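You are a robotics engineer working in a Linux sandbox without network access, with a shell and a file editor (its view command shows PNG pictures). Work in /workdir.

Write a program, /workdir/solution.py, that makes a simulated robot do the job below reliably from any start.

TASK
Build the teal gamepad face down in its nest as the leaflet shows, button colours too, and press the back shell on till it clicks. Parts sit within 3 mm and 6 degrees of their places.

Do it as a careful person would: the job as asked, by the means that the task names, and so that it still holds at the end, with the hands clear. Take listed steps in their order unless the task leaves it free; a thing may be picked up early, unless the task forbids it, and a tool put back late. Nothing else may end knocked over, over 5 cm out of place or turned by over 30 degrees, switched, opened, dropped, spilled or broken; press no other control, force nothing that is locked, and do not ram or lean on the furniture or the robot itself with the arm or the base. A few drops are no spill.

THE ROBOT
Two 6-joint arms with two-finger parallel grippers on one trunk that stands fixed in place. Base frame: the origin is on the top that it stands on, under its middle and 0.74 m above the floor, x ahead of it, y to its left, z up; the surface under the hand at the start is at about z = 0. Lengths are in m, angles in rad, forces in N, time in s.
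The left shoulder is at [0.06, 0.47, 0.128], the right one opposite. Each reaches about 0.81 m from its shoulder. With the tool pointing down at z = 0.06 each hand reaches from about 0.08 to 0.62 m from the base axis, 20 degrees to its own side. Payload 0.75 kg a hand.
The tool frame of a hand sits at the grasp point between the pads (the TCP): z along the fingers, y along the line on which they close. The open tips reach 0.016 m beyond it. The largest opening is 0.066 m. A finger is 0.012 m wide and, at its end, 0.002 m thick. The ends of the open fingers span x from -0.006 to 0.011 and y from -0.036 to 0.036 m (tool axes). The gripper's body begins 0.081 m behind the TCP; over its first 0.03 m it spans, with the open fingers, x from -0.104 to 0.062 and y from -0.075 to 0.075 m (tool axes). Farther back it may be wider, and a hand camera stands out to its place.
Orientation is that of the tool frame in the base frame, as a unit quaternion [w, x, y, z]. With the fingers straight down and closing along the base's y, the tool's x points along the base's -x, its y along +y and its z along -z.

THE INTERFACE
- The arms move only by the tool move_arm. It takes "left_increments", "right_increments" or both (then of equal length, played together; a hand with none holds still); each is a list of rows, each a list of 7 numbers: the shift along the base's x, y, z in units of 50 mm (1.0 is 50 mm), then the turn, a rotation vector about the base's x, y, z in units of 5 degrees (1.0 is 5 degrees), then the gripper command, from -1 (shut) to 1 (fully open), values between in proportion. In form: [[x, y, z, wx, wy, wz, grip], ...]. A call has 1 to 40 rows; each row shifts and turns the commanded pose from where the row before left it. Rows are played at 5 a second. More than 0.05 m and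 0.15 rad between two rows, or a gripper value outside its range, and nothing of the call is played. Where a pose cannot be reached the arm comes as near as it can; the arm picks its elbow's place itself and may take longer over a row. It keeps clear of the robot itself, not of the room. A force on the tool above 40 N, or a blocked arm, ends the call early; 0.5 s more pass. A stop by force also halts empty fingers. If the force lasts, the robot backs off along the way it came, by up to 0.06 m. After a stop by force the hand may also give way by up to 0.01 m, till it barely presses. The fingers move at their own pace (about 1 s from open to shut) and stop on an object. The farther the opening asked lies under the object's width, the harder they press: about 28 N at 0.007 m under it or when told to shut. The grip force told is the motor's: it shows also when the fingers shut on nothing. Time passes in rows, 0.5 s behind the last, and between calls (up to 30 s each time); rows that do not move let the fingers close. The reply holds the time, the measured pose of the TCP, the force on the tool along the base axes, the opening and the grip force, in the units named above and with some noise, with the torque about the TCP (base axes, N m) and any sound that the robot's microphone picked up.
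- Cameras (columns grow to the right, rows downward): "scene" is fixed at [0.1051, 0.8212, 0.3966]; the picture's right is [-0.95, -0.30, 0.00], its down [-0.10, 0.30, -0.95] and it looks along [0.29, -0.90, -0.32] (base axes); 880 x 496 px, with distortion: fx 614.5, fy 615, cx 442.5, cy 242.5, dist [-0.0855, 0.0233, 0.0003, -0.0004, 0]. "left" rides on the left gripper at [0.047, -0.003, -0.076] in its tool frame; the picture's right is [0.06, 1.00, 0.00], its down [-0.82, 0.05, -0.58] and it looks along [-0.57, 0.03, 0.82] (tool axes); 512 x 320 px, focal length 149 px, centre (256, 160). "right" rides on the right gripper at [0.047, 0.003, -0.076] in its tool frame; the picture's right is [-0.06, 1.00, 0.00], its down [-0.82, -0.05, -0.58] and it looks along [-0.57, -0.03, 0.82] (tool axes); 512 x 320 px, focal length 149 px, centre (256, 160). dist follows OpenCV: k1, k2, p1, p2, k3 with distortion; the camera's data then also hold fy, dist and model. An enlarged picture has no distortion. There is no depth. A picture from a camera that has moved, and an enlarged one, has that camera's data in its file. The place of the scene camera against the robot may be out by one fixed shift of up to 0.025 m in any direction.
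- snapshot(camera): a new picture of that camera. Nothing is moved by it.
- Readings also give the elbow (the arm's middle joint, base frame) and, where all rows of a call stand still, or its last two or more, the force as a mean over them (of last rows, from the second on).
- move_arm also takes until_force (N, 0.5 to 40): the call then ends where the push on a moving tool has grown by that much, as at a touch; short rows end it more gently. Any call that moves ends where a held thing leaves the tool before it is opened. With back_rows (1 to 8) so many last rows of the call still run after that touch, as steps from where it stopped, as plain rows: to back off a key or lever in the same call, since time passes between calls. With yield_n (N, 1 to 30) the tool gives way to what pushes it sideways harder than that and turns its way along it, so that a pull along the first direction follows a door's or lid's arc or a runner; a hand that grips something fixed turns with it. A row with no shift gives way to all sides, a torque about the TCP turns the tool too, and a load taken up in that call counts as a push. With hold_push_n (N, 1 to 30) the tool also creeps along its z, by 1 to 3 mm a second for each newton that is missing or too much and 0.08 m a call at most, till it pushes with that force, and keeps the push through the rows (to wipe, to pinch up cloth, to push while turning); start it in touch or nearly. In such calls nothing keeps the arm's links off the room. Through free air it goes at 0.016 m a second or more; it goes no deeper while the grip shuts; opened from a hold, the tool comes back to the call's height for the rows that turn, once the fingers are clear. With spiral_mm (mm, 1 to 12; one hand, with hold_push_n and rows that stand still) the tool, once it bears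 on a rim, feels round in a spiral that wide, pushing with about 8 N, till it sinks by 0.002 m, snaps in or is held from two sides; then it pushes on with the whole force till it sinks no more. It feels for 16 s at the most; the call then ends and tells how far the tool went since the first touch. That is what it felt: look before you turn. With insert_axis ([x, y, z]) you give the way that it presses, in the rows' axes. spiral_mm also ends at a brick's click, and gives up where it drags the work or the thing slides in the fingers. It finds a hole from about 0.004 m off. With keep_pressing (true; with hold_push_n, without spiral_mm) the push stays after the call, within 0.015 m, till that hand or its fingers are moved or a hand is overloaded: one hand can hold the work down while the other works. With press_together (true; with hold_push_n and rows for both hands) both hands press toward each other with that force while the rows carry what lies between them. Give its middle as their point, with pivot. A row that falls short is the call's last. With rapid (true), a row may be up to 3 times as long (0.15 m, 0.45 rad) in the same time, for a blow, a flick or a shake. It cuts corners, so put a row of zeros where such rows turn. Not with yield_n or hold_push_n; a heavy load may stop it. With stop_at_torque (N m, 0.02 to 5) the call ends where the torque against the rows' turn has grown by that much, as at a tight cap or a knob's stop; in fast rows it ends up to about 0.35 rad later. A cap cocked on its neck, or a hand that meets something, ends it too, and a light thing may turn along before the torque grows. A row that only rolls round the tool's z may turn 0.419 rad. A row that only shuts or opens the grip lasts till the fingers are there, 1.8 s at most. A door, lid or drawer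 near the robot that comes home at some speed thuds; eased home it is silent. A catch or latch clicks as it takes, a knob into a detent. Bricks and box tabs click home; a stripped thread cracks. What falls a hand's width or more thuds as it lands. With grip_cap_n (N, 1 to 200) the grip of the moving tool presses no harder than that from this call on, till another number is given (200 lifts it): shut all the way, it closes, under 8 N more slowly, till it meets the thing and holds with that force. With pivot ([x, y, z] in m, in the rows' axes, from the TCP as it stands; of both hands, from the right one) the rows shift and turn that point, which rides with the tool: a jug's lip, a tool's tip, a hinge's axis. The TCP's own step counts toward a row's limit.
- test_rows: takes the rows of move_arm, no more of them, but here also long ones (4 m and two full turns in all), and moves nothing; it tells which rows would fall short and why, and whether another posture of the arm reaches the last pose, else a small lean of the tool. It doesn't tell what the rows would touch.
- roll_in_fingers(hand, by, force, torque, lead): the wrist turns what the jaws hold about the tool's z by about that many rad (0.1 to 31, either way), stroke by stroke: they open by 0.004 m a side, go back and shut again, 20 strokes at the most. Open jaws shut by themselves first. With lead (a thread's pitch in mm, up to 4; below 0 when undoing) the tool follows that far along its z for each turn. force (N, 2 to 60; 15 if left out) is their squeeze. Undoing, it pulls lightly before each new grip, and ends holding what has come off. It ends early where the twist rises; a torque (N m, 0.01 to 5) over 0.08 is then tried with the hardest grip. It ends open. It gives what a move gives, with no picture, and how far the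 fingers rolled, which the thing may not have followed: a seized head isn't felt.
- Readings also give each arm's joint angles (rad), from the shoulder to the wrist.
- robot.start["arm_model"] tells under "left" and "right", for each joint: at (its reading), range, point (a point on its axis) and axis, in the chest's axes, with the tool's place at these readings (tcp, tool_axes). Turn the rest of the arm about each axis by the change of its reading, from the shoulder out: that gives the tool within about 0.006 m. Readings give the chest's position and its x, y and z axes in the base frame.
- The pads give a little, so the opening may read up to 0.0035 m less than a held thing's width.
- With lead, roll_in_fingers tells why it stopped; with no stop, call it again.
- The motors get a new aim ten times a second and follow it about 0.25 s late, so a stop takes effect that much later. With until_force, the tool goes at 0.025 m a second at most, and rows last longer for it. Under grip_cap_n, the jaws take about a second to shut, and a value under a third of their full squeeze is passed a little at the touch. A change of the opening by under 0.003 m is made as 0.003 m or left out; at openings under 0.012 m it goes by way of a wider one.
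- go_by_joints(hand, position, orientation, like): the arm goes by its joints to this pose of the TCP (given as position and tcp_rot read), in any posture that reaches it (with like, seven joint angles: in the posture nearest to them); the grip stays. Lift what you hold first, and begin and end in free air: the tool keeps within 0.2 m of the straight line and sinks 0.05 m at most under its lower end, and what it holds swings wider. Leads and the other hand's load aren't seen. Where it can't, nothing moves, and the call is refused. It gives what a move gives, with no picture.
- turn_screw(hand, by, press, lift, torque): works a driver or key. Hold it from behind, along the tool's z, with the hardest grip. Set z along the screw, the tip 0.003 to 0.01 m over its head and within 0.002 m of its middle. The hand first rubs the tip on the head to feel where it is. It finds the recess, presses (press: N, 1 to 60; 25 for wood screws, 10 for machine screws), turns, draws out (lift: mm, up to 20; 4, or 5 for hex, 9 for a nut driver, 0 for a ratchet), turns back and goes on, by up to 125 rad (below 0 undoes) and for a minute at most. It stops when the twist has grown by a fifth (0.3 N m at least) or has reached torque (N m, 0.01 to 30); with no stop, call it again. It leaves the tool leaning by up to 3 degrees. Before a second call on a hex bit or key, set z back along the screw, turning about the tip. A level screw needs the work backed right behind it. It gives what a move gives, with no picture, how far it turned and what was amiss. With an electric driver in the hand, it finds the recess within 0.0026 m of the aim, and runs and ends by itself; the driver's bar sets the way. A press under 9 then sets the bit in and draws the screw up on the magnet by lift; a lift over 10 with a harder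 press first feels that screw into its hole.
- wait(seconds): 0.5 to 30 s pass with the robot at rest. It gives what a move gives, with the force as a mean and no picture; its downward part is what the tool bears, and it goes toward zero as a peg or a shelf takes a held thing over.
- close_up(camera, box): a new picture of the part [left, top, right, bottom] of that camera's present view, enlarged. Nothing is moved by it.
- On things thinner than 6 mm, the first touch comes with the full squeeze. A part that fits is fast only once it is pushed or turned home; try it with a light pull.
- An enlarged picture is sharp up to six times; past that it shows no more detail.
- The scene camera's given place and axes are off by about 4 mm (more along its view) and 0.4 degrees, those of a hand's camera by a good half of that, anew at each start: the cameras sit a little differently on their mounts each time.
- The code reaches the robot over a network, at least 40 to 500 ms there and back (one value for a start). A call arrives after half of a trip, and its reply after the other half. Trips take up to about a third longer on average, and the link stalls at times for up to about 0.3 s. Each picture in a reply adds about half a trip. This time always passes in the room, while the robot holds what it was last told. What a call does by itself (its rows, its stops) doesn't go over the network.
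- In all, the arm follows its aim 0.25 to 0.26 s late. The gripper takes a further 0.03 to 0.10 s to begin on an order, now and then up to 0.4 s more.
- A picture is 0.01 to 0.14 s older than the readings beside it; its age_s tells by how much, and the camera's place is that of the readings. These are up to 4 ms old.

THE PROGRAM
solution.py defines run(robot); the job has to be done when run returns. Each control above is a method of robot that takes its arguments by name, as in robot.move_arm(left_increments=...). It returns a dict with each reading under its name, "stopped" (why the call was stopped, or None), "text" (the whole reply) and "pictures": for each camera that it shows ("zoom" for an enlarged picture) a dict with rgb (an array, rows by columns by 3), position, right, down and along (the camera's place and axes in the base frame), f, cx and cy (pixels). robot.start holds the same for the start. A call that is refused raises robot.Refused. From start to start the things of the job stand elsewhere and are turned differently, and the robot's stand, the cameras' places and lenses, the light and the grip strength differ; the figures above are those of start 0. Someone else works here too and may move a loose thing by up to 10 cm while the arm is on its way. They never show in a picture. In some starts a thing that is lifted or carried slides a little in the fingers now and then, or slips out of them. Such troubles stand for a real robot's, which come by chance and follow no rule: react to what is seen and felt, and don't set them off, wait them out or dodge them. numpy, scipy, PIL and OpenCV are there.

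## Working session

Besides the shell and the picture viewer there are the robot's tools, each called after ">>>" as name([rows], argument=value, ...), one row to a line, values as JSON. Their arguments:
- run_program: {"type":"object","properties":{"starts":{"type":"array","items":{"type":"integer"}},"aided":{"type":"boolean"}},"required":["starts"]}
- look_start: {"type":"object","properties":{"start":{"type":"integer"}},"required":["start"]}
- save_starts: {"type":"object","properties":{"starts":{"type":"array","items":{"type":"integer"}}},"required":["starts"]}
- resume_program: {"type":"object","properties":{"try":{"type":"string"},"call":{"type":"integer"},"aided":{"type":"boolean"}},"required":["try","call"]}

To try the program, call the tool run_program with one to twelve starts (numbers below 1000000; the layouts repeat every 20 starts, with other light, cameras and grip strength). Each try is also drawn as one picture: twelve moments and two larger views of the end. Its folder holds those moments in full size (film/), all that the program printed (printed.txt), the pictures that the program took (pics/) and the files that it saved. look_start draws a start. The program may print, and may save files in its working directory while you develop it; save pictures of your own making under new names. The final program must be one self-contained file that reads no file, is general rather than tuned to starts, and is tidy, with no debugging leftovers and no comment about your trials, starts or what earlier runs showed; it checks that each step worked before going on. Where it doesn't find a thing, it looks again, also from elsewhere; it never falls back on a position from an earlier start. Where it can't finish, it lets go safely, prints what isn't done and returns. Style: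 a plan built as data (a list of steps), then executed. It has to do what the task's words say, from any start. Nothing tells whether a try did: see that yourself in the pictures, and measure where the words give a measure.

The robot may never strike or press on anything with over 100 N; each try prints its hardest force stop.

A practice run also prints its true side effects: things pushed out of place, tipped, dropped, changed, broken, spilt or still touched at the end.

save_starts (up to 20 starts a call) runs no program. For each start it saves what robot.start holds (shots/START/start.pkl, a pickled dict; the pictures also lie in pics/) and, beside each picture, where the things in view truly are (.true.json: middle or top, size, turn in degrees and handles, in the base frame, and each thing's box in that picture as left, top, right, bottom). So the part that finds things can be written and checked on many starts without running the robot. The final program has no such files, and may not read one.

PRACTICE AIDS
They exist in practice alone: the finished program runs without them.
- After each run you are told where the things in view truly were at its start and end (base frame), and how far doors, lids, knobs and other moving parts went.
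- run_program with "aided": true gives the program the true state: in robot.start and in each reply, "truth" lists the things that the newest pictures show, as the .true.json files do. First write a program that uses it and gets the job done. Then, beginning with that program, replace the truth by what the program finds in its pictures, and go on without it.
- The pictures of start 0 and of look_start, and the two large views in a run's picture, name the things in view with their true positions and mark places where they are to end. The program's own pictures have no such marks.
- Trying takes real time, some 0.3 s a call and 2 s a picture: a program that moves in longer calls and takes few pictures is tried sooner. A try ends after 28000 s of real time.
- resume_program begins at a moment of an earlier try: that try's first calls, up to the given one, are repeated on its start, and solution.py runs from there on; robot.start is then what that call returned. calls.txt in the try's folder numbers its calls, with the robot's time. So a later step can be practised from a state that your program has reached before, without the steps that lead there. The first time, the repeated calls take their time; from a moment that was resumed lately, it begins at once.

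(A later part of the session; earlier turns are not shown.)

```bash
cd /workdir; cat src/p4_arms*
```

```text
# --------------------------------------------------------------------------------- arms

JOINTS = [0, 1, 3, 4, 5, 6]         # the arm's six among the seven that are read
TIP = pose_of((4, 0, 15))           # the hand's frame in the tool's
DOWN = turned(Y, 180)
WIDEST = 66.0
LEAST_ELBOW = 0.52                  # rad; a straighter arm is hard to steer
MOST_WAIST = 1.29                   # rad; farther round, the arm would meet the robot's body
MOST_OUTBOARD = 45.0                # mm by which the elbow may stand out beside its shoulder, where a wall may be
FRICTION = np.array([2.4, 19, 6.5, 1.5, 3, 1.5]) / 1000     # rad by which a moving joint trails its aim
DROOP = np.array([0, 20, 8, 0, -2, 0]) / 1000               # rad by which a joint left to itself sags
SAG = 10.0                          # mm by which the hand may pass under its path in a quick move
TOUCH, FIRM_TOUCH, HARDEST_PRESS = 7.5, 10.5, 33.0          # N, as read


def hand_pose(place, azimuth, lean):
    """Fingers down, turned about the vertical and leaning about their closing line (degrees)."""
    return pose_of(place) @ turned(Z, azimuth) @ DOWN @ turned(Y, lean)


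class Chain:
    """Kinematics of a six-joint arm whose last three axes meet; takes stacks as well."""

    def __init__(self, model, chest):
        self.at, self.limits = (np.array(model[key])[JOINTS] for key in ("at", "range"))
        self.points = np.array(model["point"])[JOINTS] * 1000 + chest
        self.axes = unit(np.array(model["axis"])[JOINTS])
        self.rest = pose_from_axes(model["tool_axes"], np.array(model["tcp"]) * 1000 + chest) @ TIP
        self.shoulder = self.points[1]

    def turn(self, joint, by):
        return pose_of(turn=np.asarray(by)[..., None] * self.axes[joint])[..., :3, :3]

    def forward(self, angles):
        pose = self.rest
        for k in reversed(range(6)):
            spin = pose_of(self.points[k], (angles[..., k] - self.at[k])[..., None] * self.axes[k])
            pose = spin @ pose_of(-self.points[k]) @ pose
        return pose

    def inverse(self, pose):
        """Joint angles with the elbow up; a pose out of reach gets a straight elbow."""
        axes, motion = self.axes, pose @ inv(self.rest)
        elbow, wrist = self.points[[2, 4]]
        upper, fore = elbow - self.shoulder, wrist - elbow
        target = motion[..., :3, :3] @ wrist + motion[..., :3, 3] - self.shoulder

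        def hinge(joint, first, second, cosine):
            now = angle_about(axes[joint], first, second)
            return np.sign(now) * np.arccos(np.clip(cosine, -1, 1)) - now

        waist = angle_about(axes[0], upper + fore, target)
        cosine = ((target ** 2).sum(-1) - upper @ upper - fore @ fore) / (2 * norm(upper) * norm(fore))
        bend = hinge(2, upper, fore, cosine)
        in_plane = (self.turn(0, -waist) @ target[..., None])[..., 0]
        lift = angle_about(axes[1], upper + self.turn(2, bend) @ fore, in_plane)
        rest = self.turn(2, -bend) @ self.turn(1, -lift) @ self.turn(0, -waist) @ motion[..., :3, :3]
        pitch = hinge(4, axes[3], axes[5], rest @ axes[5] @ axes[3])
        roll = angle_about(axes[3], self.turn(4, pitch) @ axes[5], rest @ axes[5])
        spin = angle_about(axes[5], axes[4], self.turn(4, -pitch) @ self.turn(3, -roll) @ rest @ axes[4])
        angles = np.stack([waist, lift, bend, roll, pitch, spin], -1) + self.at
        return (angles + np.pi) % (2 * np.pi) - np.pi

    def outboard(self, angles):
        """How far the elbow stands out beside the shoulder."""
        upper = self.turn(1, angles[..., 1] - self.at[1]) @ (self.points[2] - self.shoulder)
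        return (self.turn(0, angles[..., 0] - self.at[0])[..., 1, :] * upper).sum(-1) * np.sign(self.shoulder[1])

    def allows(self, angles):
        inside = ((angles > self.limits[:, 0] + 0.1) & (angles < self.limits[:, 1] - 0.1)).all(-1)
        inside &= (angles[..., 0] < MOST_WAIST) & (angles[..., 2] > LEAST_ELBOW) & (angles[..., 4] > 0.35)
        return inside & (self.outboard(angles) < MOST_OUTBOARD)


def camera_pose(picture):
    return pose_from_axes([picture[key] for key in ("right", "down", "along")], np.array(picture["position"]) * 1000)


class Arm:
    """One arm with its gripper and camera. Poses are true poses of the hand's frame."""

    def __init__(self, robot, side):
        self.robot, self.side = robot, side
        start = robot.start
        self.chain = Chain(start["arm_model"][side], np.array(start["chest position"]) * 1000)
        self.sign = np.sign(self.chain.shoulder[1])
        self.offsets = np.zeros(6)                  # true joint angles less the read ones
        self.way = np.zeros(6)                      # the sense in which each joint moved last
        self.grip = WIDEST
        self.load = None                            # the transfer that is under way
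        self.clicked = False                        # whether a click has been heard
        self.read(start)
        self.aim = self.angles - DROOP
        self.picture = start["pictures"][side]
        self.told_mounts = [inv(self.chain.forward(self.angles)) @ camera_pose(self.picture)]
        self.mount = self.told_mounts[0]
        self.balance = np.ones(3)

    def read(self, reply):
        self.reply = reply
        tool = self.chain.forward(np.array(reply[f"{self.side}_joint angles"])[JOINTS]) @ inv(TIP)
        tool[:3, 3] = np.array(reply[f"{self.side}_position"]) * 1000
        self.angles = self.solve(tool @ TIP)
        self.opening = reply[f"{self.side}_gripper_width"] * 1000
        self.push = reply[f"{self.side}_wrist_force"][2]
        self.clicked |= any(sound in str(reply.get("heard")) for sound in ("snap", "click"))

    def solve(self, poses):
        """Joint angles for the poses, with the rounding in the arm's model taken out."""
        first = self.chain.inverse(poses)
        return 2 * first - self.chain.inverse(self.chain.forward(first))

    @property
    def pose(self):
        return self.chain.forward(self.angles + self.offsets)

    def reaches(self, poses):
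        return self.chain.allows(self.chain.inverse(poses) - self.offsets)

    def within_reach(self, poses):
        """The poses, each shifted as far as the elbow and the waist need."""
        poses = np.array(poses)
        for _ in range(60):
            angles = self.chain.inverse(poses) - self.offsets
            far, behind = angles[..., 2:3] < LEAST_ELBOW - 0.04, angles[..., :1] > MOST_WAIST + 0.02
            cramped = self.chain.outboard(angles)[..., None] > MOST_OUTBOARD + 5
            if not (far | behind | cramped).any():
                break
            inward = unit((self.chain.shoulder - poses[..., :3, 3]) * (X + Y))
            poses[..., :3, 3] += 3 * (far * inward + (behind | cramped) * X)
        return poses

    def play(self, aims, rests=1):
        """Send the motors' aims through these joint angles, and stay at the last for some rows."""
        tools = self.chain.forward(np.array([self.aim, *aims])) @ inv(TIP)
        grip = float(np.clip(2 * self.grip / WIDEST - 1, -1, 1))
        rows = []
        for before, after in zip(tools, tools[1:]):
            step = gap(after, before)
            count = int(max(norm(step[:3]) / 48, norm(step[3:]) / 0.145)) + 1
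            rows += [(np.r_[step[:3] / 50, np.degrees(step[3:]) / 5] / count).tolist() + [grip]] * count
        rows += [[0.0] * 6 + [grip]] * rests
        for first in range(0, len(rows), 40):
            self.read(self.robot.move_arm(**{f"{self.side}_increments": rows[first:first + 40]}))
            if self.reply["stopped"]:
                self.aim, self.way = self.angles - DROOP, np.zeros(6)
                raise Trouble(f"the {self.side} arm was {self.reply['stopped'].split(';')[0]}")
        self.aim = aims[-1] if len(aims) else self.aim

    def follow(self, path):
        """Move through the poses, leading each joint by its friction."""
        aims, aim, last = [], self.aim, self.angles
        for angles in self.solve(np.array(path)) - self.offsets:
            step = np.where(abs(angles - last) > 0.0004, angles - last, 0)
            way = np.where(step != 0, np.sign(step), self.way)
            slack = FRICTION * (way - self.way)
            if not aims and abs(slack).max() > 0.015:
                aims += [aim + slack / 2, aim + slack]
            aim, last, self.way = aim + step + slack, last + step, way
            aims.append(aim)
        self.play(aims)

    def line(self, start, goal, pace):
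        """Poses on a straight way, about `pace` apart; the wrist turns within its limits."""
        ends = self.chain.inverse(np.array([start, goal]))
        turn = max(abs(ends[1] - ends[0])[3:].max(), norm(gap(goal, start)[3:]))
        count = int(max(norm(goal[:3, 3] - start[:3, 3]), 280 * turn) / pace) + 1
        share = np.linspace(0, 1, count + 1)[1:, None]
        poses = self.chain.forward(ends[0] + share * (ends[1] - ends[0]))
        poses[:, :3, 3] = start[:3, 3] + share * (goal[:3, 3] - start[:3, 3])
        return self.within_reach(poses)

    def slide_to(self, goal, pace=8):
        self.follow(self.line(self.pose, goal, pace))

    def upward(self, hand):
        """The way up: straight with a load, else along the faces of the fingers, which then brush nothing."""
        return Z if self.load else unit(Z - hand[:3, 1] * hand[2, 1])

    def descend(self, goal, entry=0.0):
        """Sink onto a pose, or until something bears the hand; gives the height that is left.

        Down to `entry` above the pose the steps get ever shorter, and each makes up for the last
        one's error; below, the hand goes straight down and lets itself be guided. The joints keep
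        their sense of motion throughout, so their friction does little harm.
        """
        lead, lag, level, up = self.aim - self.angles, 0, entry + 1.5 * (entry > 0), self.upward(goal)
        height = gap(self.pose, goal)[:3] @ up
        for _ in range(30):
            error = gap(self.pose, raised(goal, height, up))
            aside = max(norm(error[:3]), np.degrees(norm(error[3:])) / 2)
            if height < 0.7 or lag > (4 if self.push > TOUCH else 14) or self.push > FIRM_TOUCH:
                break
            free = height - level
            if free > 0.7:
                wanted = level + (0 if free < 2.6 else min(free - 1.5, (0.75 if aside > 2.5 else 0.45) * free))
                self.slide_to(raised(moved(goal, 0.35 * error * (aside < 1)), wanted, up), 5)
            elif aside > 0.9 and height > entry and self.push < TOUCH:
                wanted = height - 0.8
                self.slide_to(raised(goal, wanted, up), 5)
            else:
                wanted = height - np.clip(height + 0.3, 1.5, 3)
                self.slide_to(raised(self.pose, wanted - height, up), 5)
            before, height = height, gap(self.pose, goal)[:3] @ up
            if before - height > 0.5 * (before - wanted) and self.push < TOUCH:
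                lead, lag = self.aim - self.angles, 0
            else:
                lag += height - wanted
        if lag > 2 or self.push > TOUCH:
            self.play([self.angles + lead])
        return height

    def press(self):
        """From a touch, press straight down ever harder until it clicks, and ease off again."""
        start, lead = self.pose, self.aim - self.angles
        for _ in range(25):
            home = self.clicked
            if self.push > HARDEST_PRESS or gap(start, self.pose)[2] > 10:
                break
            self.slide_to(raised(self.pose, -4 if self.push < 25 else -2.5), 5)
            if home:
                break
        self.play(np.linspace(self.aim, self.angles + lead, 7)[1:])

    def rise(self, height):
        top, up = self.pose[2, 3] + height, self.upward(self.pose)
        for _ in range(4):
            self.slide_to(raised(self.pose, top - self.pose[2, 3], up / up[2]), 6)
            if top - self.pose[2, 3] < 0.35 * height:
                break

        """Open or shut the fingers and wait until they stand still."""
        self.grip = opening
        for _ in range(4):
            before = self.opening
            self.play([], rests=2)
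            if abs(self.opening - before) < 0.5 or abs(self.opening - opening) < 0.7:
                break

    def holds(self, width):
        return -4.5 < self.opening - width < 2.5

    def preview(self, hand, picture=None):
        """The view from a pose of the hand; without a picture it tells only what would show where."""
        fingers = [(fingers_model(round(self.opening)).solids, hand)]
        return View(picture or self.picture, hand @ self.mount, self.balance, fingers)

    def look(self, points):
        """A new view, enlarged around the points."""
        whole = self.preview(self.pose)
        pixels = np.clip(whole.project(points), 0, whole.size)
        low, high = pixels.min(0), pixels.max(0)
        half = np.clip(((high - low) / whole.size).max(), 1 / 6, 1) * whole.size / 2
        middle = np.clip((low + high) / 2, half, whole.size - half)
        box = np.r_[middle - half, middle + half].tolist()
        picture = self.robot.close_up(camera=self.side, box=box)["pictures"]["zoom"]
        self.told_mounts.append(inv(self.chain.forward(self.angles)) @ camera_pose(picture))
        told = np.median(self.told_mounts, 0)
        self.angles = self.solve(camera_pose(picture) @ inv(pose_from_axes(told[:3, :3].T, told[:3, 3])))
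        return self.preview(self.pose, picture)
```

```bash
cd /workdir; cat src/p5_planning*
```

```text
# ----------------------------------------------------------------------------- planning

@lru_cache(None)
def hand_points(opening):
    """Points on the fingers, and on the underside of the rest of the hand."""
    backs = (0, 1, 2, 3.5, 5, 7, 9, 12, 15, 19, 24, 30, 37, 45)
    rings = np.concatenate([finger_points(opening, side, backs) for side in (1, -1)])
    fingers = [rings + share * (np.roll(rings, 1, 1) - rings) for share in np.arange(6) / 6]
    across = np.linspace(-1, 1, 11) * (opening / 2 + 28)
    body = [grid(np.linspace(-23, 24, 5), across, -50), grid(np.linspace(-29, 30, 6), across, -62),
            grid(np.linspace(-30, 30, 6), np.linspace(-78, 78, 14), -94),
            grid(np.linspace(-122, -35, 8), np.linspace(-45, 45, 8), -110),
            grid(np.linspace(30, 60, 4), np.linspace(-16, 16, 4), -86),
            np.c_[circle(55, corners=12), np.full(12, -200)]]
    return np.reshape(fingers, (-1, 3)), np.vstack(body)


class Terrain:
    """The height of everything on the bench, on a 1 mm grid, also widened by each margin."""
    CORNER, SHAPE, WIDEST_MARGIN = np.array([-80, -620]), (880, 1240), 12

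    def __init__(self, things, layer=0):
        heights = np.full(self.SHAPE, layer, np.float32)
        for solids, pose in things:
            back = inv(pose)
            for solid in solids:
                cells = self.cells(apply(pose, solid.points))
                rows, columns = np.mgrid[tuple(map(slice, cells.min(0), cells.max(0) + 1))]
                above = np.stack([rows + self.CORNER[0], columns + self.CORNER[1], 0 * rows + 1000], -1)
                enter, leave = solid.span(apply(back, above), -back[:3, 2])
                heights[rows, columns] = np.maximum(heights[rows, columns], np.where(enter < leave, 1000 - enter, 0))
        self.maps = [heights]
        for margin in range(self.WIDEST_MARGIN):
            shape = cv2.MORPH_CROSS if margin % 2 else cv2.MORPH_RECT
            self.maps.append(cv2.dilate(self.maps[-1], cv2.getStructuringElement(shape, (3, 3))))

    def cells(self, points):
        return np.clip(np.round(points[..., :2] - self.CORNER), 0, np.array(self.SHAPE) - 1).astype(int)

    def height(self, points, margin=0):
        cells = self.cells(points)
        return self.maps[margin][cells[..., 0], cells[..., 1]]

    def room(self, poses, points, headroom):
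        """For each pose, the margin by which its points clear everything; -1 if they don't."""
        placed = points @ poses[..., :3, :3].swapaxes(-1, -2) + poses[..., None, :3, 3]
        cells = self.cells(placed)
        flat = cells[..., 0] * self.SHAPE[1] + cells[..., 1]
        return sum((placed[..., 2] > heights.take(flat) + min(margin, headroom) * 0.5).all(-1)
                   for margin, heights in enumerate(self.maps)) - 1

    def clearance(self, hands, opening):
        fingers, body = hand_points(round(opening))
        return np.minimum(self.room(hands, fingers, 1), 2 * self.room(hands, body, 12) - 12)


def free_room(arm, hands, terrain):
    """For each pose, the margin by which the hand and its load stay clear."""
    opening = max(arm.grip, arm.opening)
    points = [hand_points(round(opening))[0], hand_points(round(arm.opening))[0]]
    if arm.load:
        points.append(apply(arm.load.held, arm.load.part.model.surface))
    return np.minimum(terrain.clearance(hands, opening), terrain.room(hands, np.vstack(points), 12))


def choose_route(arm, goal, terrain):
    """Poses between which straight ways take the hand up, across and down to the goal.

    Where the trunk is in the way, the crossing is made farther ahead.
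    """
    start, options = arm.pose, []
    for ahead, height in product((0, 70), (0, 55, 65, 80, 100, 130, 165, 200)):
        first, last = (raised(end, max(0, height - end[2, 3])) for end in (start, goal))
        tops = arm.within_reach(pose_of(np.outer((0, ahead, ahead, 0), X)) @ [first, first, last, last])
        crossing = np.concatenate([arm.line(*ends, 6) for ends in zip(tops, tops[1:])])
        rooms = free_room(arm, raised(crossing, -SAG), terrain)
        options.append((rooms, tops))
        if rooms.min() >= 10:
            break
    rooms, tops = max(options, key=lambda option: option[0].min() + option[0].mean() / 20)
    if rooms.min() < min(2, rooms[0], rooms[-1]):
        raise Trouble(f"no free way for the {arm.side} hand")
    stops = [start]
    for stop in (*tops, goal):
        if norm(gap(stop, stops[-1]) * [1, 1, 1, 99, 99, 99]) > 1:
            stops.append(stop)
    return stops


def choose_viewpoint(arm, point, distance, slant, bearing, terrain):
    """A pose from which the camera sees the point from this far, and its cost.

    The line of sight should be `slant` degrees off the vertical and, if given, run along `bearing`.
    """
    azimuth, lean, aside = (a.ravel() for a in np.meshgrid(np.arange(-180, 180, 15), np.arange(-50, 31, 5), (6, 13, 20)))
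    hands = hand_pose((0, 0, 0), azimuth, lean)
    sights = -(hands @ turned(Y, -aside))[:, :3, 2]
    hands[:, :3, 3] = point + distance * sights - hands[:, :3, :3] @ arm.mount[:3, 3]
    angles = arm.chain.inverse(hands) - arm.offsets
    if bearing is None:
        astray = abs(aside - lean - slant)
    else:
        astray = np.degrees(np.arccos(np.clip(sights @ (turned(Z, bearing) @ turned(Y, -slant))[:3, 2], -1, 1)))
    cost = astray / 12 + abs(aside - 13) / 20 + abs(lean) / 60
    cost += (abs(angles - arm.angles) * [1, 1, 0.5, 0.4, 0.4, 0.4]).sum(1)
    line = point + sights[:, None] * np.arange(16, 90, 4)[:, None]
    cost += 3 * (line[..., 2] < terrain.height(line, 4)).any(1)
    usable = np.flatnonzero(arm.chain.allows(angles) & (hands[:, 2, 3] > 52))
    usable = usable[terrain.clearance(hands[usable], WIDEST) >= 10]
    if not len(usable):
        return None, np.inf
    best = usable[cost[usable].argmin()]
    return hands[best], cost[best]


def fit_arms(arms, sightings, shell):
    """Find each arm's joint offsets from views of the front shell; gives the shell's pose.

    A sighting is an arm, its read joint angles and the shell's pose as its camera saw it.
    """
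    floor = pose_of(FLOOR * Z)
    spreads = np.r_[0.25, 0.25, 0.5, np.radians([0.25, 0.25, 0.1])]
    expected = np.r_[300, 300, 0.2, np.tile([0.02] * 6 + [0.004] * 3, len(arms))]

    def unpack(values):
        own = values[3:].reshape(-1, 9)
        return (moved(shell, np.r_[values[:2], 0, 0, 0, values[2]]),
                {arm: (mine[:6], pose_of(turn=mine[6:]) @ arm.mount) for arm, mine in zip(arms, own)})

    def misses(values):
        place, settings = unpack(values)
        seen = [arm.chain.forward(angles + settings[arm][0]) @ settings[arm][1] @ pose for arm, angles, pose in sightings]
        return np.concatenate([gap(pose @ floor, place @ floor) / spreads for pose in seen] + [values / expected])

    place, settings = unpack(least_squares(misses, 0 * expected, x_scale=expected, loss="soft_l1", f_scale=3).x)
    for arm in arms:
        arm.offsets, arm.mount = settings[arm]
    return place


@dataclass
class Grip:
    """A way to take a part: across `width`, with the fingertips `depth` past `place` in the part's frame.

    Without a depth, the lower corner of the fingertips comes level with `place`.
    """
    width: float
    place: tuple
    leans: tuple                # against the part's own axis: from, at best, to
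    azimuths: tuple = None      # None for a round part
    depth: float = None
    handicap: float = 0.0


@dataclass(eq=False)
class Part:
    name: str
    model: Model
    grips: list
    rests: list                 # (handicap, turns) in which it may be found lying
    ways: int                   # in how many ways round it fits its seat
    entry: float                # how far above its seat it first meets the shell
    release: float = 0.0        # how far above its seat it is let go
    seat: np.ndarray = None     # in the front shell's frame
    stand: np.ndarray = None    # where it can be set down, if it doesn't stand on a flat top
    on_edge: np.ndarray = None  # how it is stood half way, when it has to be turned over
    lifted: Model = None        # its looks in the hand, if they differ
    captive: bool = False       # drawn out of its seat again, it would take the shell along
    pose: np.ndarray = None     # None while it isn't known, or in a hand
    score: float = 0.0          # how well it was seen there
    last_place: np.ndarray = None
    seated: bool = False
    fallen: bool = False        # it may lie anyhow and on anything
    stopovers: int = 0          # how often it has been set down to be taken anew

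    def lose(self, place):
        self.pose, self.score, self.last_place = None, 0.0, place

    def seats(self, shell):
        return shell @ self.seat @ turned(Z, np.arange(self.ways) * 360 / self.ways)


def lying(tilt, headings=(0,), spins=(0,)):
    return np.array([turned(Z, heading) @ turned(Y, tilt) @ turned(Z, spin) for heading in headings for spin in spins])


@lru_cache(None)
def every_turn(ways):
    """All turns, about 18 degrees apart, of a thing that looks alike in so many ways round."""
    return np.concatenate([lying(tilt, np.arange(0, 360, 18 / max(0.05, np.sin(np.radians(tilt)))), range(0, 360 // ways, 18))
                           for tilt in range(0, 181, 18)])


def gamepad_parts():
    """The loose parts by name; the buttons get their seats from the leaflet."""
    def every(step, end=360):
        return range(0, end, step)

    def across(widths, place, lean):
        return [Grip(width, place, (-lean, 0, lean), azimuths) for width, azimuths in zip(widths, ((90, 270), (0, 180)))]

    button_grips = [Grip(14, (0, 0, 11), (-120, -5, 120), depth=2.5), Grip(14, (0, 0, 10), (-20, 0, 20), handicap=4),
                    Grip(11, (0, 0, 4), (120, 180, 240), depth=2)]
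    button_rests = [(0, lying(0)), (0.03, lying(79, every(15))), (0.05, lying(180))]
    parts = [Part(f"{colour} button", button_model(colour), button_grips, button_rests, 24, STEM_LENGTH, 5)
             for colour in BUTTON_COLOURS]
    cross_grips = [Grip(30, (0, 0, 11), (-45, -15, -15), depth=2.5), Grip(30, (0, 0, 10), (-20, -15, -10), handicap=4)]
    parts.append(Part("cross", cross_model(False), cross_grips, [(0, lying(0))], 4, STEM_LENGTH, 3.5,
                      pose_of((*CROSS_HOLE, FLOOR - STEM_LENGTH)), lifted=cross_model(True)))
    pad, motor = pad_model(), motor_model()
    motor_rests = [(0, lying(0, every(15)))] + [(0.03, lying(90, [heading], every(45))) for heading in every(30)]
    for side, centre, cup in zip(("left", "right"), (CLUSTER, CROSS_HOLE), CUPS):
        parts.append(Part(f"{side} pad", pad, [Grip(35, (0, 0, 0.3), (-35, 5, 35))],
                          [(0, lying(0))], 24, 4.5, 0.5, pose_of((*centre, FLOOR + 4))))
        parts.append(Part(f"{side} motor", motor, [Grip(22, (0, 0, 12), (-120, 5, 120), depth=2.5)],
                          motor_rests, 1, 6, 0.5, pose_of((*cup, FLOOR))))
    board_grips = across((34.8, 54.8), (-4.5, 0, 2.3), 60) + [Grip(57, (-11, 0, -23), (100, 180, 260), (0, 180), 3)]
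    parts.append(Part("main board", main_board_model(), board_grips,
                      [(abs(tilt) / 4000, lying(tilt, every(8))) for tilt in (0, 43, 55, -66, -80)], 1, 7.5, 0,
                      pose_of((-6, 0, PCB_SEAT)), pose_of((80, -185, STAND_TOP)), turned(Y, -85), captive=True))
    parts.append(Part("battery", battery_model(), across((30, 50), (0, 0, 4.6), 45),
                      [(0, lying(0, every(6, 180)))], 1, 4, 0, pose_of((-10.5, 0, PCB_SEAT + PCB_THICK))))
    parts.append(Part("back shell", back_shell_model(), across((58.3,), (-5, 0, 1.5), 40),
                      [(0, lying(0, every(6)))], 1, TAB_TOP - LID_SEAT, 0, pose_of(LID_SEAT * Z)))
    return {part.name: part for part in parts}


def level(pose):
    """The pose on the bench's top that has the same place and heading."""
    return pose_of(pose[:3, 3] * (X + Y)) @ turned(Z, heading_of(pose[:3, 0]))


def resting(model, poses, places):
    """The poses, shifted so that the model's middle is over each place and its lowest point level with it."""
    poses = np.array(np.broadcast_arrays(poses, pose_of(places))[0])
    turns = poses[..., :3, :3]
    poses[..., :3, 3] = places - (turns @ model.middle) * (X + Y)
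    poses[..., 2, 3] -= (turns[..., 2, :] @ model.points.T).min(-1)
    return poses


@dataclass
class Hold:
    """A planned grasp of a part by an arm."""
    arm: Arm
    grasp: np.ndarray           # the hand in the part's frame
    width: float
    opening: float              # of the fingers, while they come down around the part
    cost: float = 0.0


@dataclass
class Transfer:
    """One carry of a part, to its seat or to a stopover on the bench."""
    part: Part
    hold: Hold = None
    target: np.ndarray = None   # where the part is let go
    cost: float = np.inf
    final: bool = False
    held: np.ndarray = None     # the part in the hand's frame, as last measured


def clears_bench(hands):
    """Whether the gripper's body stays off a flat top; it bulges more on the side away from its camera."""
    return (hands[..., 2, 2] < -0.54) & (hands[..., 2, 0] < 0.65)


def strain(arm, hands):
    """How awkward poses of the hand are for the arm; infinite where it cannot work."""
    angles = arm.chain.inverse(hands) - arm.offsets
    lean = 180 - tilt_of(hands)
    cost = (lean / 32) ** 2 + 20 * hands[..., 2, 1] ** 2 + 5 * np.maximum(0, 0.95 - angles[..., 2]) + abs(angles[..., 5]) / 4
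    return np.where(arm.chain.allows(angles) & arm.reaches(raised(hands, 30)) & clears_bench(hands), cost, np.inf)


def tightness(clearance):
    return np.where(clearance < 0, np.inf, 5 / (1 + np.maximum(clearance, 0)) ** 1.3)


def grasps_of(grip, pose, step=1):
    """The hand's poses in the frame of a part that lies in this pose, and their costs."""
    least, best, most = grip.leans
    azimuths = grip.azimuths or heading_of(pose[2, :3]) * (tilt_of(pose) > 20) + np.arange(0, 360, 15 * step)
    azimuth, lean = (a.ravel() for a in np.meshgrid(azimuths, np.arange(least, most + 1, 5 * step)))
    grasps = hand_pose(grip.place, azimuth, lean)
    if grip.depth is None:
        grasps[:, 2, 3] += 4.6 * abs(grasps[:, 2, 0])
    else:
        grasps = grasps @ pose_of(grip.depth * Z)
    return grasps, grip.handicap + np.minimum(((lean - best) / 28) ** 2, 4)


def holds_on(part, arm, terrain):
    """The ways in which this arm can take the part where it lies."""
    holds = []
    for grip in part.grips:
        grasps, costs = grasps_of(grip, part.pose)
        costs = costs + strain(arm, part.pose @ grasps)
        grasps, costs = grasps[costs < 20], costs[costs < 20]
        if len(grasps):
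            openings = np.minimum(grip.width + np.array([12, 8, 5]), WIDEST)
            extra = np.array([tightness(terrain.clearance(part.pose @ grasps, opening)) + 0.5 * k
                              for k, opening in enumerate(openings)])
            holds += [Hold(arm, grasp, grip.width, openings[k], cost)
                      for cost, grasp, k in zip(costs + extra.min(0), grasps, extra.argmin(0)) if cost < np.inf]
    return holds


def best_transfer(part, holds, targets_for, terrain):
    """The cheapest pair of a hold and a target; `targets_for` gives a grasp's targets and their costs."""
    best = Transfer(part)
    for hold in sorted(holds, key=lambda hold: hold.cost):
        targets, costs = targets_for(hold.grasp)
        if hold.cost + np.min(costs, initial=np.inf) >= best.cost:
            continue
        hands = targets @ hold.grasp
        costs = hold.cost + costs + strain(hold.arm, hands)
        order = [k for k in np.argsort(costs)[:30] if costs[k] < best.cost]
        if order:
            costs = costs[order] + tightness(terrain.clearance(hands[order], min(hold.width + 5, WIDEST)))
            if costs.min() < best.cost:
                best = Transfer(part, hold, targets[order[costs.argmin()]], costs.min())
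    return best


def seating_cost(part, grasp):
    """A part is set in less surely by a hand that leans far, or whose camera can't see how a small part leans."""
    blind = np.clip(grasp[..., 2, 0] * 12, 0, 3) * (part.model.radius < 20)
    return (np.maximum(0, 180 - tilt_of(grasp) - 20) / 8) ** 2 + blind


def onward_costs(part, arms, starts, seats, terrain):
    """What it would cost to take the part from each start to its seat, or else to stand it up elsewhere."""
    costs = np.full(len(starts), 30.0)
    for arm, grip in product(arms, part.grips if len(starts) else []):
        grasps, own = grasps_of(grip, starts[0], 1 if grip.azimuths else 2)
        goal = part.on_edge if part.on_edge is not None and tilt_of(starts[0]) > 110 else np.eye(4)
        usable = clears_bench(goal @ grasps) & clears_bench(starts[0] @ grasps)
        grasps, own = grasps[usable], own[usable]
        if len(grasps):
            hands = seats[::max(1, len(seats) // 12), None] @ grasps
            at_seat = np.minimum(strain(arm, hands) + seating_cost(part, grasps), 12)
            at_seat[at_seat < 12] += tightness(terrain.clearance(hands[at_seat < 12], min(grip.width + 5, WIDEST)))
            own = own + np.minimum(at_seat.min(0), 12)
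            good = np.argsort(own)[:48]
            totals = strain(arm, starts[:, None] @ grasps[good]) + own[good]
            best = good[totals.argmin(1)]
            costs = np.minimum(costs, totals.min(1) + tightness(terrain.clearance(starts @ grasps[best], min(grip.width + 8, WIDEST))))
    return costs


def stopovers(part, arms, bench, terrain):
    """For best_transfer: the ways to set a part down where either arm can take it anew."""
    places = grid(range(150, 460, 15), range(-300, 301, 15))
    far = np.max([np.linalg.norm(places - arm.chain.shoulder, axis=1) for arm in arms], axis=0)
    places = places[np.argsort(far + 3 * np.maximum(0, 200 - places[:, 0]))]

    def spread(pose, step):
        """Poses, turned as this one is but for their heading, in which the part has a flat top to itself."""
        poses = resting(part.model, turned(Z, np.arange(0, 360, step)) @ pose, np.zeros(3))
        outlines = (part.model.footing @ poses[:, :3, :3].swapaxes(1, 2) + poses[:, None, :3, 3]) + places[:, None, None]
        grounds = terrain.height(outlines).min(-1)
        free = (terrain.height(outlines, 12).max(-1) < grounds + 0.5) & (grounds < BOARD_TOP + 1)
        chosen = np.isin(np.arange(len(places)), np.flatnonzero(free.any(1))[:42:3])
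        return (pose_of(places[:, None] + grounds[..., None] * Z) @ poses)[free & chosen[:, None]]

    groups = [(spread(bench.shell, 15) if part.stand is None else bench.shell @ part.stand @ turned(Z, [0, 180]), 0)]
    tilt = 0 if part.pose is None else tilt_of(part.pose)
    if tilt > 30:
        groups.append((spread(part.pose, 30), 12))
    if tilt > 110 and part.on_edge is not None:
        groups.append((spread(part.on_edge, 15), 0))
    seats = raised(part.seats(bench.shell), part.release)
    targets = np.concatenate([group for group, _ in groups])
    costs = np.concatenate([onward_costs(part, arms, group, seats, terrain) + extra for group, extra in groups])

    def targets_for(grasp):
        """Besides those, the part can go under an upright hand, or on its side if it is upside down."""
        turns = [DOWN @ inv(grasp)] if grasp[2, 2] < 0.5 else turned(grasp[:3, 1], [90, -90])
        anyhow = np.concatenate([spread(turn, 45) for turn in turns])
        return np.concatenate([targets, anyhow]), np.r_[costs, np.full(len(anyhow), 41.0)]

    return targets_for


def plan_transfer(part, holds, arms, bench):
    """The part's next carry: straight to its seat, unless a stopover is much cheaper."""
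    terrain, reluctance = bench.terrain(without=part), 2.5 + 4 * part.stopovers
    seats = raised(part.seats(bench.shell), part.release)
    best = best_transfer(part, holds, lambda grasp: (seats, seating_cost(part, grasp)), terrain)
    best.final = True
    if best.cost > reluctance + 2:
        relay = best_transfer(part, holds, stopovers(part, arms, bench, terrain), terrain)
        best = relay if relay.cost + reluctance < best.cost else best
    if best.hold is None:
        raise Trouble(f"neither hand can take the {part.name} on from where it is")
    return best


def plan_set_down(load, arms, bench):
    """Where to let go of a part as it is held now, from as little height as can be."""
    terrain = bench.terrain()
    hold = replace(load.hold, grasp=inv(load.held))
    targets, costs = stopovers(load.part, arms, bench, terrain)(hold.grasp)
    for drop in (0, 3, 8, 20):
        relay = best_transfer(load.part, [hold], lambda grasp: (raised(targets, drop), costs), terrain)
        if relay.hold is not None:
            return relay.target
    raise Trouble(f"there is no room to set the {load.part.name} down")
```

```bash
cd /workdir; cat src/p6_bench*
```

```text
# -------------------------------------------------------------------------------- bench

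SURE, DOUBTFUL = 0.7, 0.5       # scores of a fit


class Bench:
    """What is known of the things on the bench, and how to find them in a view."""

    def __init__(self):
        self.shell_model, self.leaflet_model = front_shell_model(), leaflet_model()
        self.shell_fittings, self.board_fittings, self.stand = shell_fittings(), board_fittings(), leaflet_stand()
        self.pole = [prism(circle(60, corners=12), 0, 600)]
        self.shell = None           # the pose of the front shell and its work board
        self.leaflet = None
        self.parts = gamepad_parts()

    def things(self, without=None):
        """(solids, pose) of everything whose place is known."""
        things = [(self.pole, np.eye(4)), (self.shell_model.solids + self.shell_fittings + self.board_fittings, self.shell)]
        if self.leaflet is not None:
            things.append((self.stand, self.leaflet))
        return things + [self.body_of(part) for part in self.parts.values() if part is not without and part.pose is not None]

    def body_of(self, part):
        return part.model.solids, self.shell @ part.seat if part.seated else part.pose

    def nest(self):
        """The fixed things that stand high enough to hide a part."""
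        tall = [solid for solid in self.board_fittings if solid.points[:, 2].max() > FLOOR]
        return [(self.shell_model.solids + self.shell_fittings + tall, self.shell)]

    def terrain(self, without=None, layer=0):
        """The heights of the things; a layer stands for what may lie about unseen."""
        if self.shell is None:
            return Terrain([(self.pole + [prism(rectangle(400, 600, (400, 0)), 0, 90)], np.eye(4))])
        things = self.things(without)
        if self.leaflet is None:
            things.append(([Solid(np.vstack([grid((135, 400), (-350, 350)), grid((235, 400), (-350, 350), 270)]))], self.shell))
        return Terrain(things, layer)

    def ground(self, point):
        """The height of the flat top under a point."""
        tops = [solid for solid in self.board_fittings + self.shell_model.solids if solid.points[:, 2].max() <= FLOOR]
        spans = [solid.span(apply(inv(self.shell), point * (X + Y)), Z) for solid in tops]
        return max([0] + [leave for enter, leave in spans if enter < leave])

    def slopes(self, point, radius):
        """How a thing of this size may be tipped there: not at all, or outward over the work board's edge."""
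        yield np.eye(4)
        local = apply(inv(self.shell), point)[:2]
        beyond = abs(local) - BOARD_HALF
        if abs(beyond.max()) < radius + 3:
            outward = self.shell[:3, beyond.argmax()] * np.sign(local[beyond.argmax()])
            yield turned(np.cross(Z, outward), min(26, 390 / radius))

    def spot_shell(self, view):
        """The best fit of the front shell anywhere in a view."""
        def guesses_at(pixel):
            return [(0, resting(self.shell_model, lying(0, range(0, 360, 6)), view.point_at(pixel, FLOOR) - 3 * Z))]

        return best_of(detect(self.shell_model, view, guesses_at, (20, 20, 20), 5))

    def closed(self):
        """Whether the back shell lies on the front shell and hides it."""
        lid = self.parts["back shell"].pose
        return lid is not None and norm(gap(lid, self.shell)[:2]) < 60

    def shell_view(self, view, load=()):
        """The view with all that may hide the front shell's edges."""
        seated = [self.body_of(part) for part in self.parts.values() if part.seated]
        return view.among([(self.shell_fittings, self.shell), *seated, *load])

    def part_view(self, view, part):
        """The view with all that may hide this part."""
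        others = [other for other in self.parts.values() if other.pose is not None and other is not part]
        return view.among(self.nest() + [self.body_of(other) for other in others if other.seated or other.model.radius > 50])

    def spot_leaflet(self, view):
        """The best fit of the leaflet in a view, standing behind the work board and facing it."""
        upright = self.shell @ LEAFLET_LEAN
        spot = apply(upright, self.leaflet_model.spot)

        def guesses_at(pixel):
            place = view.point_at(pixel, spot[2])
            return [(0, [pose_of(place - spot) @ upright])] if apply(inv(self.shell), place)[0] > 150 else []

        return best_of(detect(self.leaflet_model, view, guesses_at, (15, 15, 3), (0.7, 1, 4)))

    def read_colours(self, view):
        """Which colour the leaflet shows at each button hole; None if that can't be made out."""
        shifts = grid(np.arange(-12, 13), np.arange(-12, 13))
        seen = {}
        for colour in BUTTON_COLOURS:
            likeness = view.likeness(self.parts[f"{colour} button"].model)
            likeness = cv2.GaussianBlur(likeness, (0, 0), 1.5 * view.scale_at(apply(self.leaflet, DIAMOND)))
            for hole, spot in DIAMOND_SPOTS.items():
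                pixels = view.project(apply(self.leaflet, DIAMOND + shifts + (*spot, 0)))
                seen[hole, colour] = view.sample(pixels[None], image=likeness)[0]
        ranked = sorted((np.min([seen[pair] for pair in zip(DIAMOND_SPOTS, order)], axis=0).max(), order)
                        for order in permutations(BUTTON_COLOURS))
        (second, _), (best, order) = ranked[-2:]
        return dict(zip(DIAMOND_SPOTS, order)) if best > 0.2 and best > second + 0.5 else None

    def spot(self, part, view):
        """Fits of a part's model in a view, the best first."""
        model = part.model
        taken = [self.body_of(other) for other in self.parts.values() if other.seated and other.model is model]
        taken += [(self.stand, self.leaflet)] if self.leaflet is not None else []

        def grounds(pixel, height):
            """The heights on which the part might stand, if its coloured middle is that much above them."""
            for top in {self.ground(view.point_at(pixel, height + top)) for top in (BOARD_TOP, PEDESTAL_TOP, FLOOR)}:
                if abs(self.ground(view.point_at(pixel, height + top)) - top) < 7:
                    yield top
            seat = apply(self.shell @ part.seat, model.points[:, 2].min() * Z)
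            for top in seat[2] + np.array([0, 0.5, 1]) * part.entry:
                if norm((view.point_at(pixel, height + top) - seat)[:2]) < 8 + model.radius / 2:
                    yield top

        def guesses_at(pixel):
            place = view.point_at(pixel, BOARD_TOP + model.spot[2] - model.points[:, 2].min())
            if place[0] < 50 or abs(apply(inv(self.shell), place)[1]) > 420 or view.blocked(place[None], taken)[0]:
                return
            for (handicap, turns), slope in product(part.rests, self.slopes(place, model.radius)):
                poses = resting(model, slope @ turns, np.zeros(3))
                spots = poses[:, :3, :3] @ model.spot + poses[:, :3, 3]
                height = spots[:, 2].mean()
                for top in [0] if tilt_of(slope) else grounds(pixel, height):
                    yield handicap, pose_of((view.point_at(pixel, height + top) - spots) * (X + Y) + top * Z) @ poses

        def landings_at(pixel):
            """The part in every turn that isn't edge-on, moved along the line of sight till it lands."""
            poses, heights = every_turn(part.ways) @ pose_of(-model.spot), RIM
            poses = poses[abs(poses[:, :3, 2] @ unit(view.point_at(pixel, 0) - view.camera[:3, 3])) > 0.45]
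            points = model.surface @ poses[:, :3, :3].swapaxes(1, 2) + poses[:, None, :3, 3]
            for _ in range(3):
                placed = points + view.point_at(pixel, heights)[..., None, :]
                heights = heights + np.percentile(terrain.height(placed) - placed[..., 2], 96, axis=1)[:, None]
            return pose_of(view.point_at(pixel, heights)) @ poses

        view, terrain = self.part_view(view, part), part.fallen and self.terrain(without=part)
        return detect(model, view, guesses_at, (8, 8, max(3, model.radius / 8)), (8, 8, 12), min(20, 330 / model.radius),
                      part.fallen and landings_at)

    def kinds(self):
        """One loose part of each model."""
        return {part.model: part for part in self.parts.values() if not part.seated}.values()

    def identify(self, part, view):
        """The part's fit about where it is thought to be; it scores nothing if a rival fits there better."""
        def best_near(candidate, place, reach):
            fits = [fit for fit in self.spot(candidate, view) if norm(apply(fit.pose, candidate.model.middle) - place) < reach]
            return (fits or [Fit(part.pose)])[0]

        model = part.model
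        fit = best_near(part, apply(part.pose, model.middle), 15 + model.radius)
        rivals = [other for other in self.kinds() if other.model is not model and other.model.radius + model.radius < 36]
        if any(best_near(rival, apply(fit.pose, model.middle), 12).score > fit.score + 0.02 for rival in rivals):
            return Fit(part.pose)
        pose = settled(model, fit, self.part_view(view, part)).pose
        return replace(fit, pose=spun_like(pose, part.pose) if part.lifted else view.right_way_round(model, pose))

    def note(self, part, fit):
        """Take a fit as the place of the part or its twin, unless something was seen better."""
        middle = apply(fit.pose, part.model.middle)

        def covers(other):
            return norm(apply(other.pose, other.model.middle) - middle) < 0.6 * min(other.model.radius, 30)

        loose = [other for other in self.parts.values() if not other.seated]
        there = [other for other in loose if other.pose is not None and covers(other)]
        twins = [other for other in loose if other.model is part.model]
        owner = min(twins, key=lambda twin: (twin not in there, twin.score))
        if all(fit.score > other.score for other in there + [owner]):
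            for other in there:
                other.lose(middle)
            owner.pose, owner.score = fit.pose, fit.score

    def scan(self, view):
        """Note every loose part that the view shows."""
        for part in self.kinds():
            for fit in self.spot(part, view):
                if fit.score > DOUBTFUL:
                    self.note(part, fit)

    def sort_twins(self):
        """Of two like parts, let the one that lies farther left be the one for the left seat."""
        for part, twin in permutations(self.parts.values(), 2):
            if twin.model is part.model and part.pose is not None and twin.pose is not None:
                if (twin.pose[1, 3] - part.pose[1, 3]) * (part.seat[1, 3] - twin.seat[1, 3]) > 0:
                    (part.pose, part.score), (twin.pose, twin.score) = (twin.pose, twin.score), (part.pose, part.score)
```

```bash
cd /workdir; sed -n 1,260p src/p7_job*
```

```text
# ---------------------------------------------------------------------------------- job

# Sights are (distance, slant from the vertical, bearing); a search pass adds where to look, around the nest.
CALIBRATION_SIGHTS = [(210, 30, -50), (190, 35, 20), (190, 25, -120), (170, 40, -70), (230, 30, -20), (230, 30, -90)]
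SEARCH_PASSES = [((-150, -10, 125), range(-280, 281, 140), (245, 20, None)),
                 ((-200, -75, 50, 160), range(-350, 351, 140), (230, 15, 120)),
                 ((-150, -10, 125), range(-420, 421, 140), (215, 35, -90))]
INSERTION_SHIFTS = [(0, 0), (0, 0), (1.2, 0), (-1.2, 0), (0, 1.2), (0, -1.2)]
TRIES = 8


class Builder:
    """Does the steps of the plan with both arms."""

    def __init__(self, robot):
        self.robot = robot
        self.arms = [Arm(robot, side) for side in ("left", "right")]
        self.bench = Bench()
        self.parked = set()
        self.setbacks = 0           # in the present step; they make the planner try other grasps and views
        self.chance = np.random.default_rng(0)

    def route(self, arm, goal, exact=False):
        """Move a hand to a pose by a free way; an exact one ends with a leg of its own."""
        stops = choose_route(arm, goal, self.bench.terrain(layer=45))
        legs = [arm.line(start, end, 30) for start, end in zip(stops, stops[1:])]
        if exact and len(legs) > 1:
            arm.follow(np.concatenate(legs[:-1]))
            arm.slide_to(goal, 12)
        elif legs:
            arm.follow(np.concatenate(legs))

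    def park(self, arm):
        if arm not in self.parked:
            self.route(arm, hand_pose((260, 370 * arm.sign, 190), -20 * arm.sign, 0))
            self.parked.add(arm)

    def travel(self, arm, goal, exact=False):
        """Move a hand to a pose, with the other one out of its way."""
        for other in self.arms:
            if other is not arm:
                self.park(other)
        self.parked.discard(arm)
        self.route(arm, goal, exact)

    def visits(self, point, sights, arms=None):
        """Bring a camera to each sight (distance, slant, bearing) of a point that is in reach; yields its arm."""
        for distance, slant, bearing in sights:
            if bearing is None and self.setbacks > 1:
                bearing = self.chance.uniform(-180, 180)
            terrain = self.bench.terrain()
            options = [(*choose_viewpoint(arm, point, distance, slant, bearing, terrain), arm) for arm in arms or self.arms]
            hand, _, arm = min(options, key=lambda option: option[1] + 0.5 * (option[2] in self.parked))
            if hand is not None:
                arm.grip = WIDEST
                self.travel(arm, hand)
                yield arm

    # ---- getting to know the robot and the bench

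    def calibrate(self):
        """Measure each arm's camera mount and joint offsets on the front shell."""
        bench, sightings = self.bench, []
        for arm in self.arms:
            for x, y in ((270, 70), (220, 0), (330, 130), (180, 150)):
                self.travel(arm, hand_pose((x, y * arm.sign, 190), -25 * arm.sign, -10))
                fit = bench.spot_shell(arm.look(grid((0, 600), (-600, 600))))
                if fit.quality > 0.55 and self.measure_fingers(arm):
                    break
            else:
                raise Trouble(f"the {arm.side} camera does not find the front shell")
            if bench.shell is None:
                bench.shell = level(fit.pose)
            pose, whites = fit.pose, []
            sights = [(distance, slant, bearing * arm.sign) for distance, slant, bearing in CALIBRATION_SIGHTS]
            for _ in chain([arm], self.visits(apply(bench.shell, (-22, 0, RIM)), sights, [arm])):
                view = arm.look(bench.shell_model.corners(pose, 14))
                fit = refine(bench.shell_model, pose, view, (6, 4, *FINE), belief(pose, 10, 3))
                if fit.quality > 0.6:
                    sightings.append((arm, arm.angles, inv(view.camera) @ fit.pose))
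                    floor = view.sample(view.project(apply(fit.pose, grid(range(-2, 10, 2), range(-8, 9, 2), FLOOR)))[None])
                    whites.append(np.median(floor[0], 0))
                    pose = bench.shell = fit_arms(self.arms, sightings, bench.shell)
                if len(whites) == 5:
                    break
            if len(whites) < 3:
                raise Trouble(f"the {arm.side} arm could not be calibrated")
            arm.balance = 1 / np.median([white / white.mean() for white in whites], 0)

    def measure_fingers(self, arm):
        """Find where the camera sits against the fingertips."""
        fits = []
        for opening in (54, 36):
            arm.set_grip(opening)
            view = arm.look(apply(arm.pose, grid((-16, 12), (-opening / 2 - 14, opening / 2 + 14))))
            view.camera, view.covers, view.rgb = arm.mount, [], 16 * np.sqrt(view.rgb)
            fits.append(refine(fingers_model(arm.opening), np.eye(4), view, (6, 4, 2, 1, 0.5, 0.5), belief(np.eye(4), 3, 0.2)))
        good = [gap(fit.pose, np.eye(4)) for fit in fits if fit.quality > 0.75]
        if good:
            arm.mount = inv(moved(np.eye(4), np.mean(good, 0))) @ arm.mount
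        return bool(good)

    def find_leaflet(self):
        bench = self.bench
        for y in (0, -120, 120):
            for arm in self.visits(apply(bench.shell, (190, y, 45)), [(290, 45, 0), (250, 35, 20)]):
                fit = bench.spot_leaflet(arm.look(apply(bench.shell, grid((150, 240), (y - 260, y + 260), 45))))
                if fit.quality > 0.65 and fit.count > 90:
                    bench.leaflet = fit.pose
                    return
        raise Trouble("the leaflet is not to be found")

    def read_leaflet(self):
        """Give each button the hole that the leaflet shows for its colour; two views must agree."""
        bench, readings = self.bench, []
        sights = [(250, 55, 0), (290, 60, 15), (220, 50, -15), (330, 65, 0), (190, 45, 0), (370, 65, -10)]
        for arm in self.visits(apply(bench.leaflet, DIAMOND), sights):
            colours = bench.read_colours(arm.look(apply(bench.leaflet, DIAMOND + grid((-30, 30), (-30, 30)))))
            if colours and colours in readings:
                for hole, colour in colours.items():
                    bench.parts[f"{colour} button"].seat = pose_of((*BUTTON_HOLES[hole], FLOOR - STEM_LENGTH))
                print("The leaflet shows:", colours)
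                return
            readings.append(colours)
        raise Trouble("the button colours in the leaflet can't be made out")

    def search(self, wanted, near, passes):
        """Look over the bench, nearest places first, until the wanted parts have been seen well."""
        bench = self.bench
        for xs, ys, sight in passes:
            spots = list(apply(bench.shell, grid(xs, ys, 10)))
            while spots and any(part.score < SURE for part in wanted):
                near = spots.pop(int(np.argmin(np.linalg.norm((spots - near) * [1, 1.3, 0], axis=1))))
                for arm in self.visits(near, [sight]):
                    bench.scan(arm.look(near + grid((-85, 85), (-85, 85))))

    def survey(self):
        start = [arm for arm in self.arms if arm not in self.parked][0].pose[:3, 3]
        for part in self.bench.parts.values():
            part.lose(self.bench.shell[:3, 3])
        self.search(self.bench.parts.values(), start, SEARCH_PASSES[:1])
        self.bench.sort_twins()

    def confirm(self, part):
        """Look at the part from close by; tells whether it is about where it was thought to be."""
        model = part.model
        middle, distance = apply(part.pose, model.middle), 115 + model.radius
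        facing = heading_of(-part.pose[:3, 2]) if 25 < tilt_of(part.pose) < 100 else None
        slant = 55 if tilt_of(part.pose) > 60 and model.radius > 20 else 25     # a flat part is not to be seen edge-on
        best = Fit(part.pose)
        for arm in self.visits(middle, [(distance, slant, facing), (distance + 30, 5, None), (distance + 20, 35, 90)]):
            fit = self.bench.identify(part, arm.look(model.corners(part.pose, 25)))
            best = fit if fit.score > best.score else best
            if best.score > SURE:
                break
        if best.score < DOUBTFUL + 0.05:
            part.lose(middle)
            return False
        part.pose, part.score = best.pose, best.score
        return True

    def locate(self, part):
        """See the part from close by; where it isn't there, search for it."""
        for search_pass in SEARCH_PASSES:
            if part.pose is not None and self.confirm(part):
                return
            self.search([part], part.last_place, [search_pass])
            part.fallen |= part.score < SURE
        if part.pose is None or not self.confirm(part):
            raise Trouble(f"the {part.name} is not to be found")

    def see_shell(self, arm, covers=()):
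        """The front shell's pose as this arm finds it from where it is, or None."""
        bench = self.bench
        if bench.closed():
            return None
        view = bench.shell_view(arm.look(bench.shell_model.corners(bench.shell, 6)), covers)
        fit = track(bench.shell_model, view, belief(bench.shell, (3, 3, 1.5), (0.4, 0.4, 1.5)), 8)
        if fit.quality > 0.5 and fit.count > 40:
            bench.shell = level(fit.pose)
            return fit.pose
        return None

    def find_shell(self):
        """Look for the front shell afresh, in case that its board has been shifted."""
        bench = self.bench
        for arm in self.visits(apply(bench.shell, (-22, 0, RIM)), [(210, 20, None), (290, 20, None)]):
            if self.see_shell(arm) is not None:
                return
            fit = bench.spot_shell(arm.look(bench.shell_model.corners(bench.shell, 110)))
            shift = gap(fit.pose, bench.shell)
            if fit.quality > 0.55 and fit.count > 150 and norm(shift[:3]) < 130 and norm(shift[3:]) < 0.6:
                bench.shell = level(fit.pose)

    # ---- handling the parts

    def approach(self, part):
        """Plan the part's carry and bring the hand over it, planning anew if it lies otherwise than thought."""
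        bench, model = self.bench, part.model
        for _ in range(3):
            terrain = bench.terrain(without=part)
            holds = [replace(hold, cost=hold.cost + self.chance.uniform(0, 1.5 * self.setbacks))
                     for arm in self.arms for hold in holds_on(part, arm, terrain)]
            load = plan_transfer(part, holds, self.arms, bench)
            hand, arm = part.pose @ load.hold.grasp, load.hold.arm
            arm.grip = load.hold.opening
            height, up = apply(part.pose, model.points)[:, 2].max() + 20 - hand[2, 3], arm.upward(hand)
            self.travel(arm, raised(hand, height, up / up[2]), exact=True)
            view = bench.part_view(arm.look(model.corners(part.pose, 10)), part)
            sway = 0.5 if abs(part.pose[2, 2]) > 0.9995 else 3
            fit = track(model, view, belief(part.pose, (4, 4, 3 if part.fallen else 1.5), (sway, sway, 3)), 7)
            if fit.quality < 0.5:
                raise Trouble(f"the {part.name} is no longer where it was")
            change, part.pose = gap(fit.pose @ load.hold.grasp, hand), fit.pose
            hand = part.pose @ load.hold.grasp
            if norm(change[:3]) < 6 and norm(change[3:]) < 0.1 and norm(gap(arm.within_reach(hand), hand)) < 1:
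                return load
        raise Trouble(f"the {part.name} can't be made out well enough to take it")

    def pick(self, part):
        """Take the part up; gives the transfer that is then under way."""
        load = self.approach(part)
        hold, arm = load.hold, load.hold.arm
        hand = part.pose @ hold.grasp
        height = arm.descend(hand)
        for _ in range(2):
            if height < -1.6:       # a sticking joint has jumped
                arm.rise(10)
                height = arm.descend(hand)
        if height > 2.5 or norm(gap(arm.pose, raised(hand, height, arm.upward(hand)))[:3]) > 3.5:
            arm.rise(25)
            raise Trouble(f"the fingers do not get around the {part.name}")
        arm.set_grip(0)
        if not arm.holds(hold.width):
            arm.set_grip(hold.opening)
            arm.rise(30)
            raise Trouble(f"the fingers missed the {part.name}")
        planned = inv(hold.grasp)
        load.held = moved(planned, gap(inv(arm.pose) @ part.pose, planned) * [1, 0, 1, 0, 1, 0])
        arm.load = load
        part.lose(hand[:3, 3])
        self.draw_out(arm, 15 + part.entry)
        if part.lifted:
            self.measure_turn(arm)
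        return arm.load

    def nearby_seat(self, arm):
        """The load's seat, if the load is part way in it."""
        part, pose = arm.load.part, arm.pose @ arm.load.held
        seat = self.bench.shell @ part.seat
        seat = seat if part.captive else spun_like(seat, pose)
        offset = gap(pose, seat)
        inside = norm(offset[:2]) < 9 and offset[2] < part.entry + 3 + 7 * part.captive and norm(offset[3:]) < 0.45
        return seat if inside else None

    def captured(self, arm):
        return arm.load.part.captive and self.nearby_seat(arm) is not None
```

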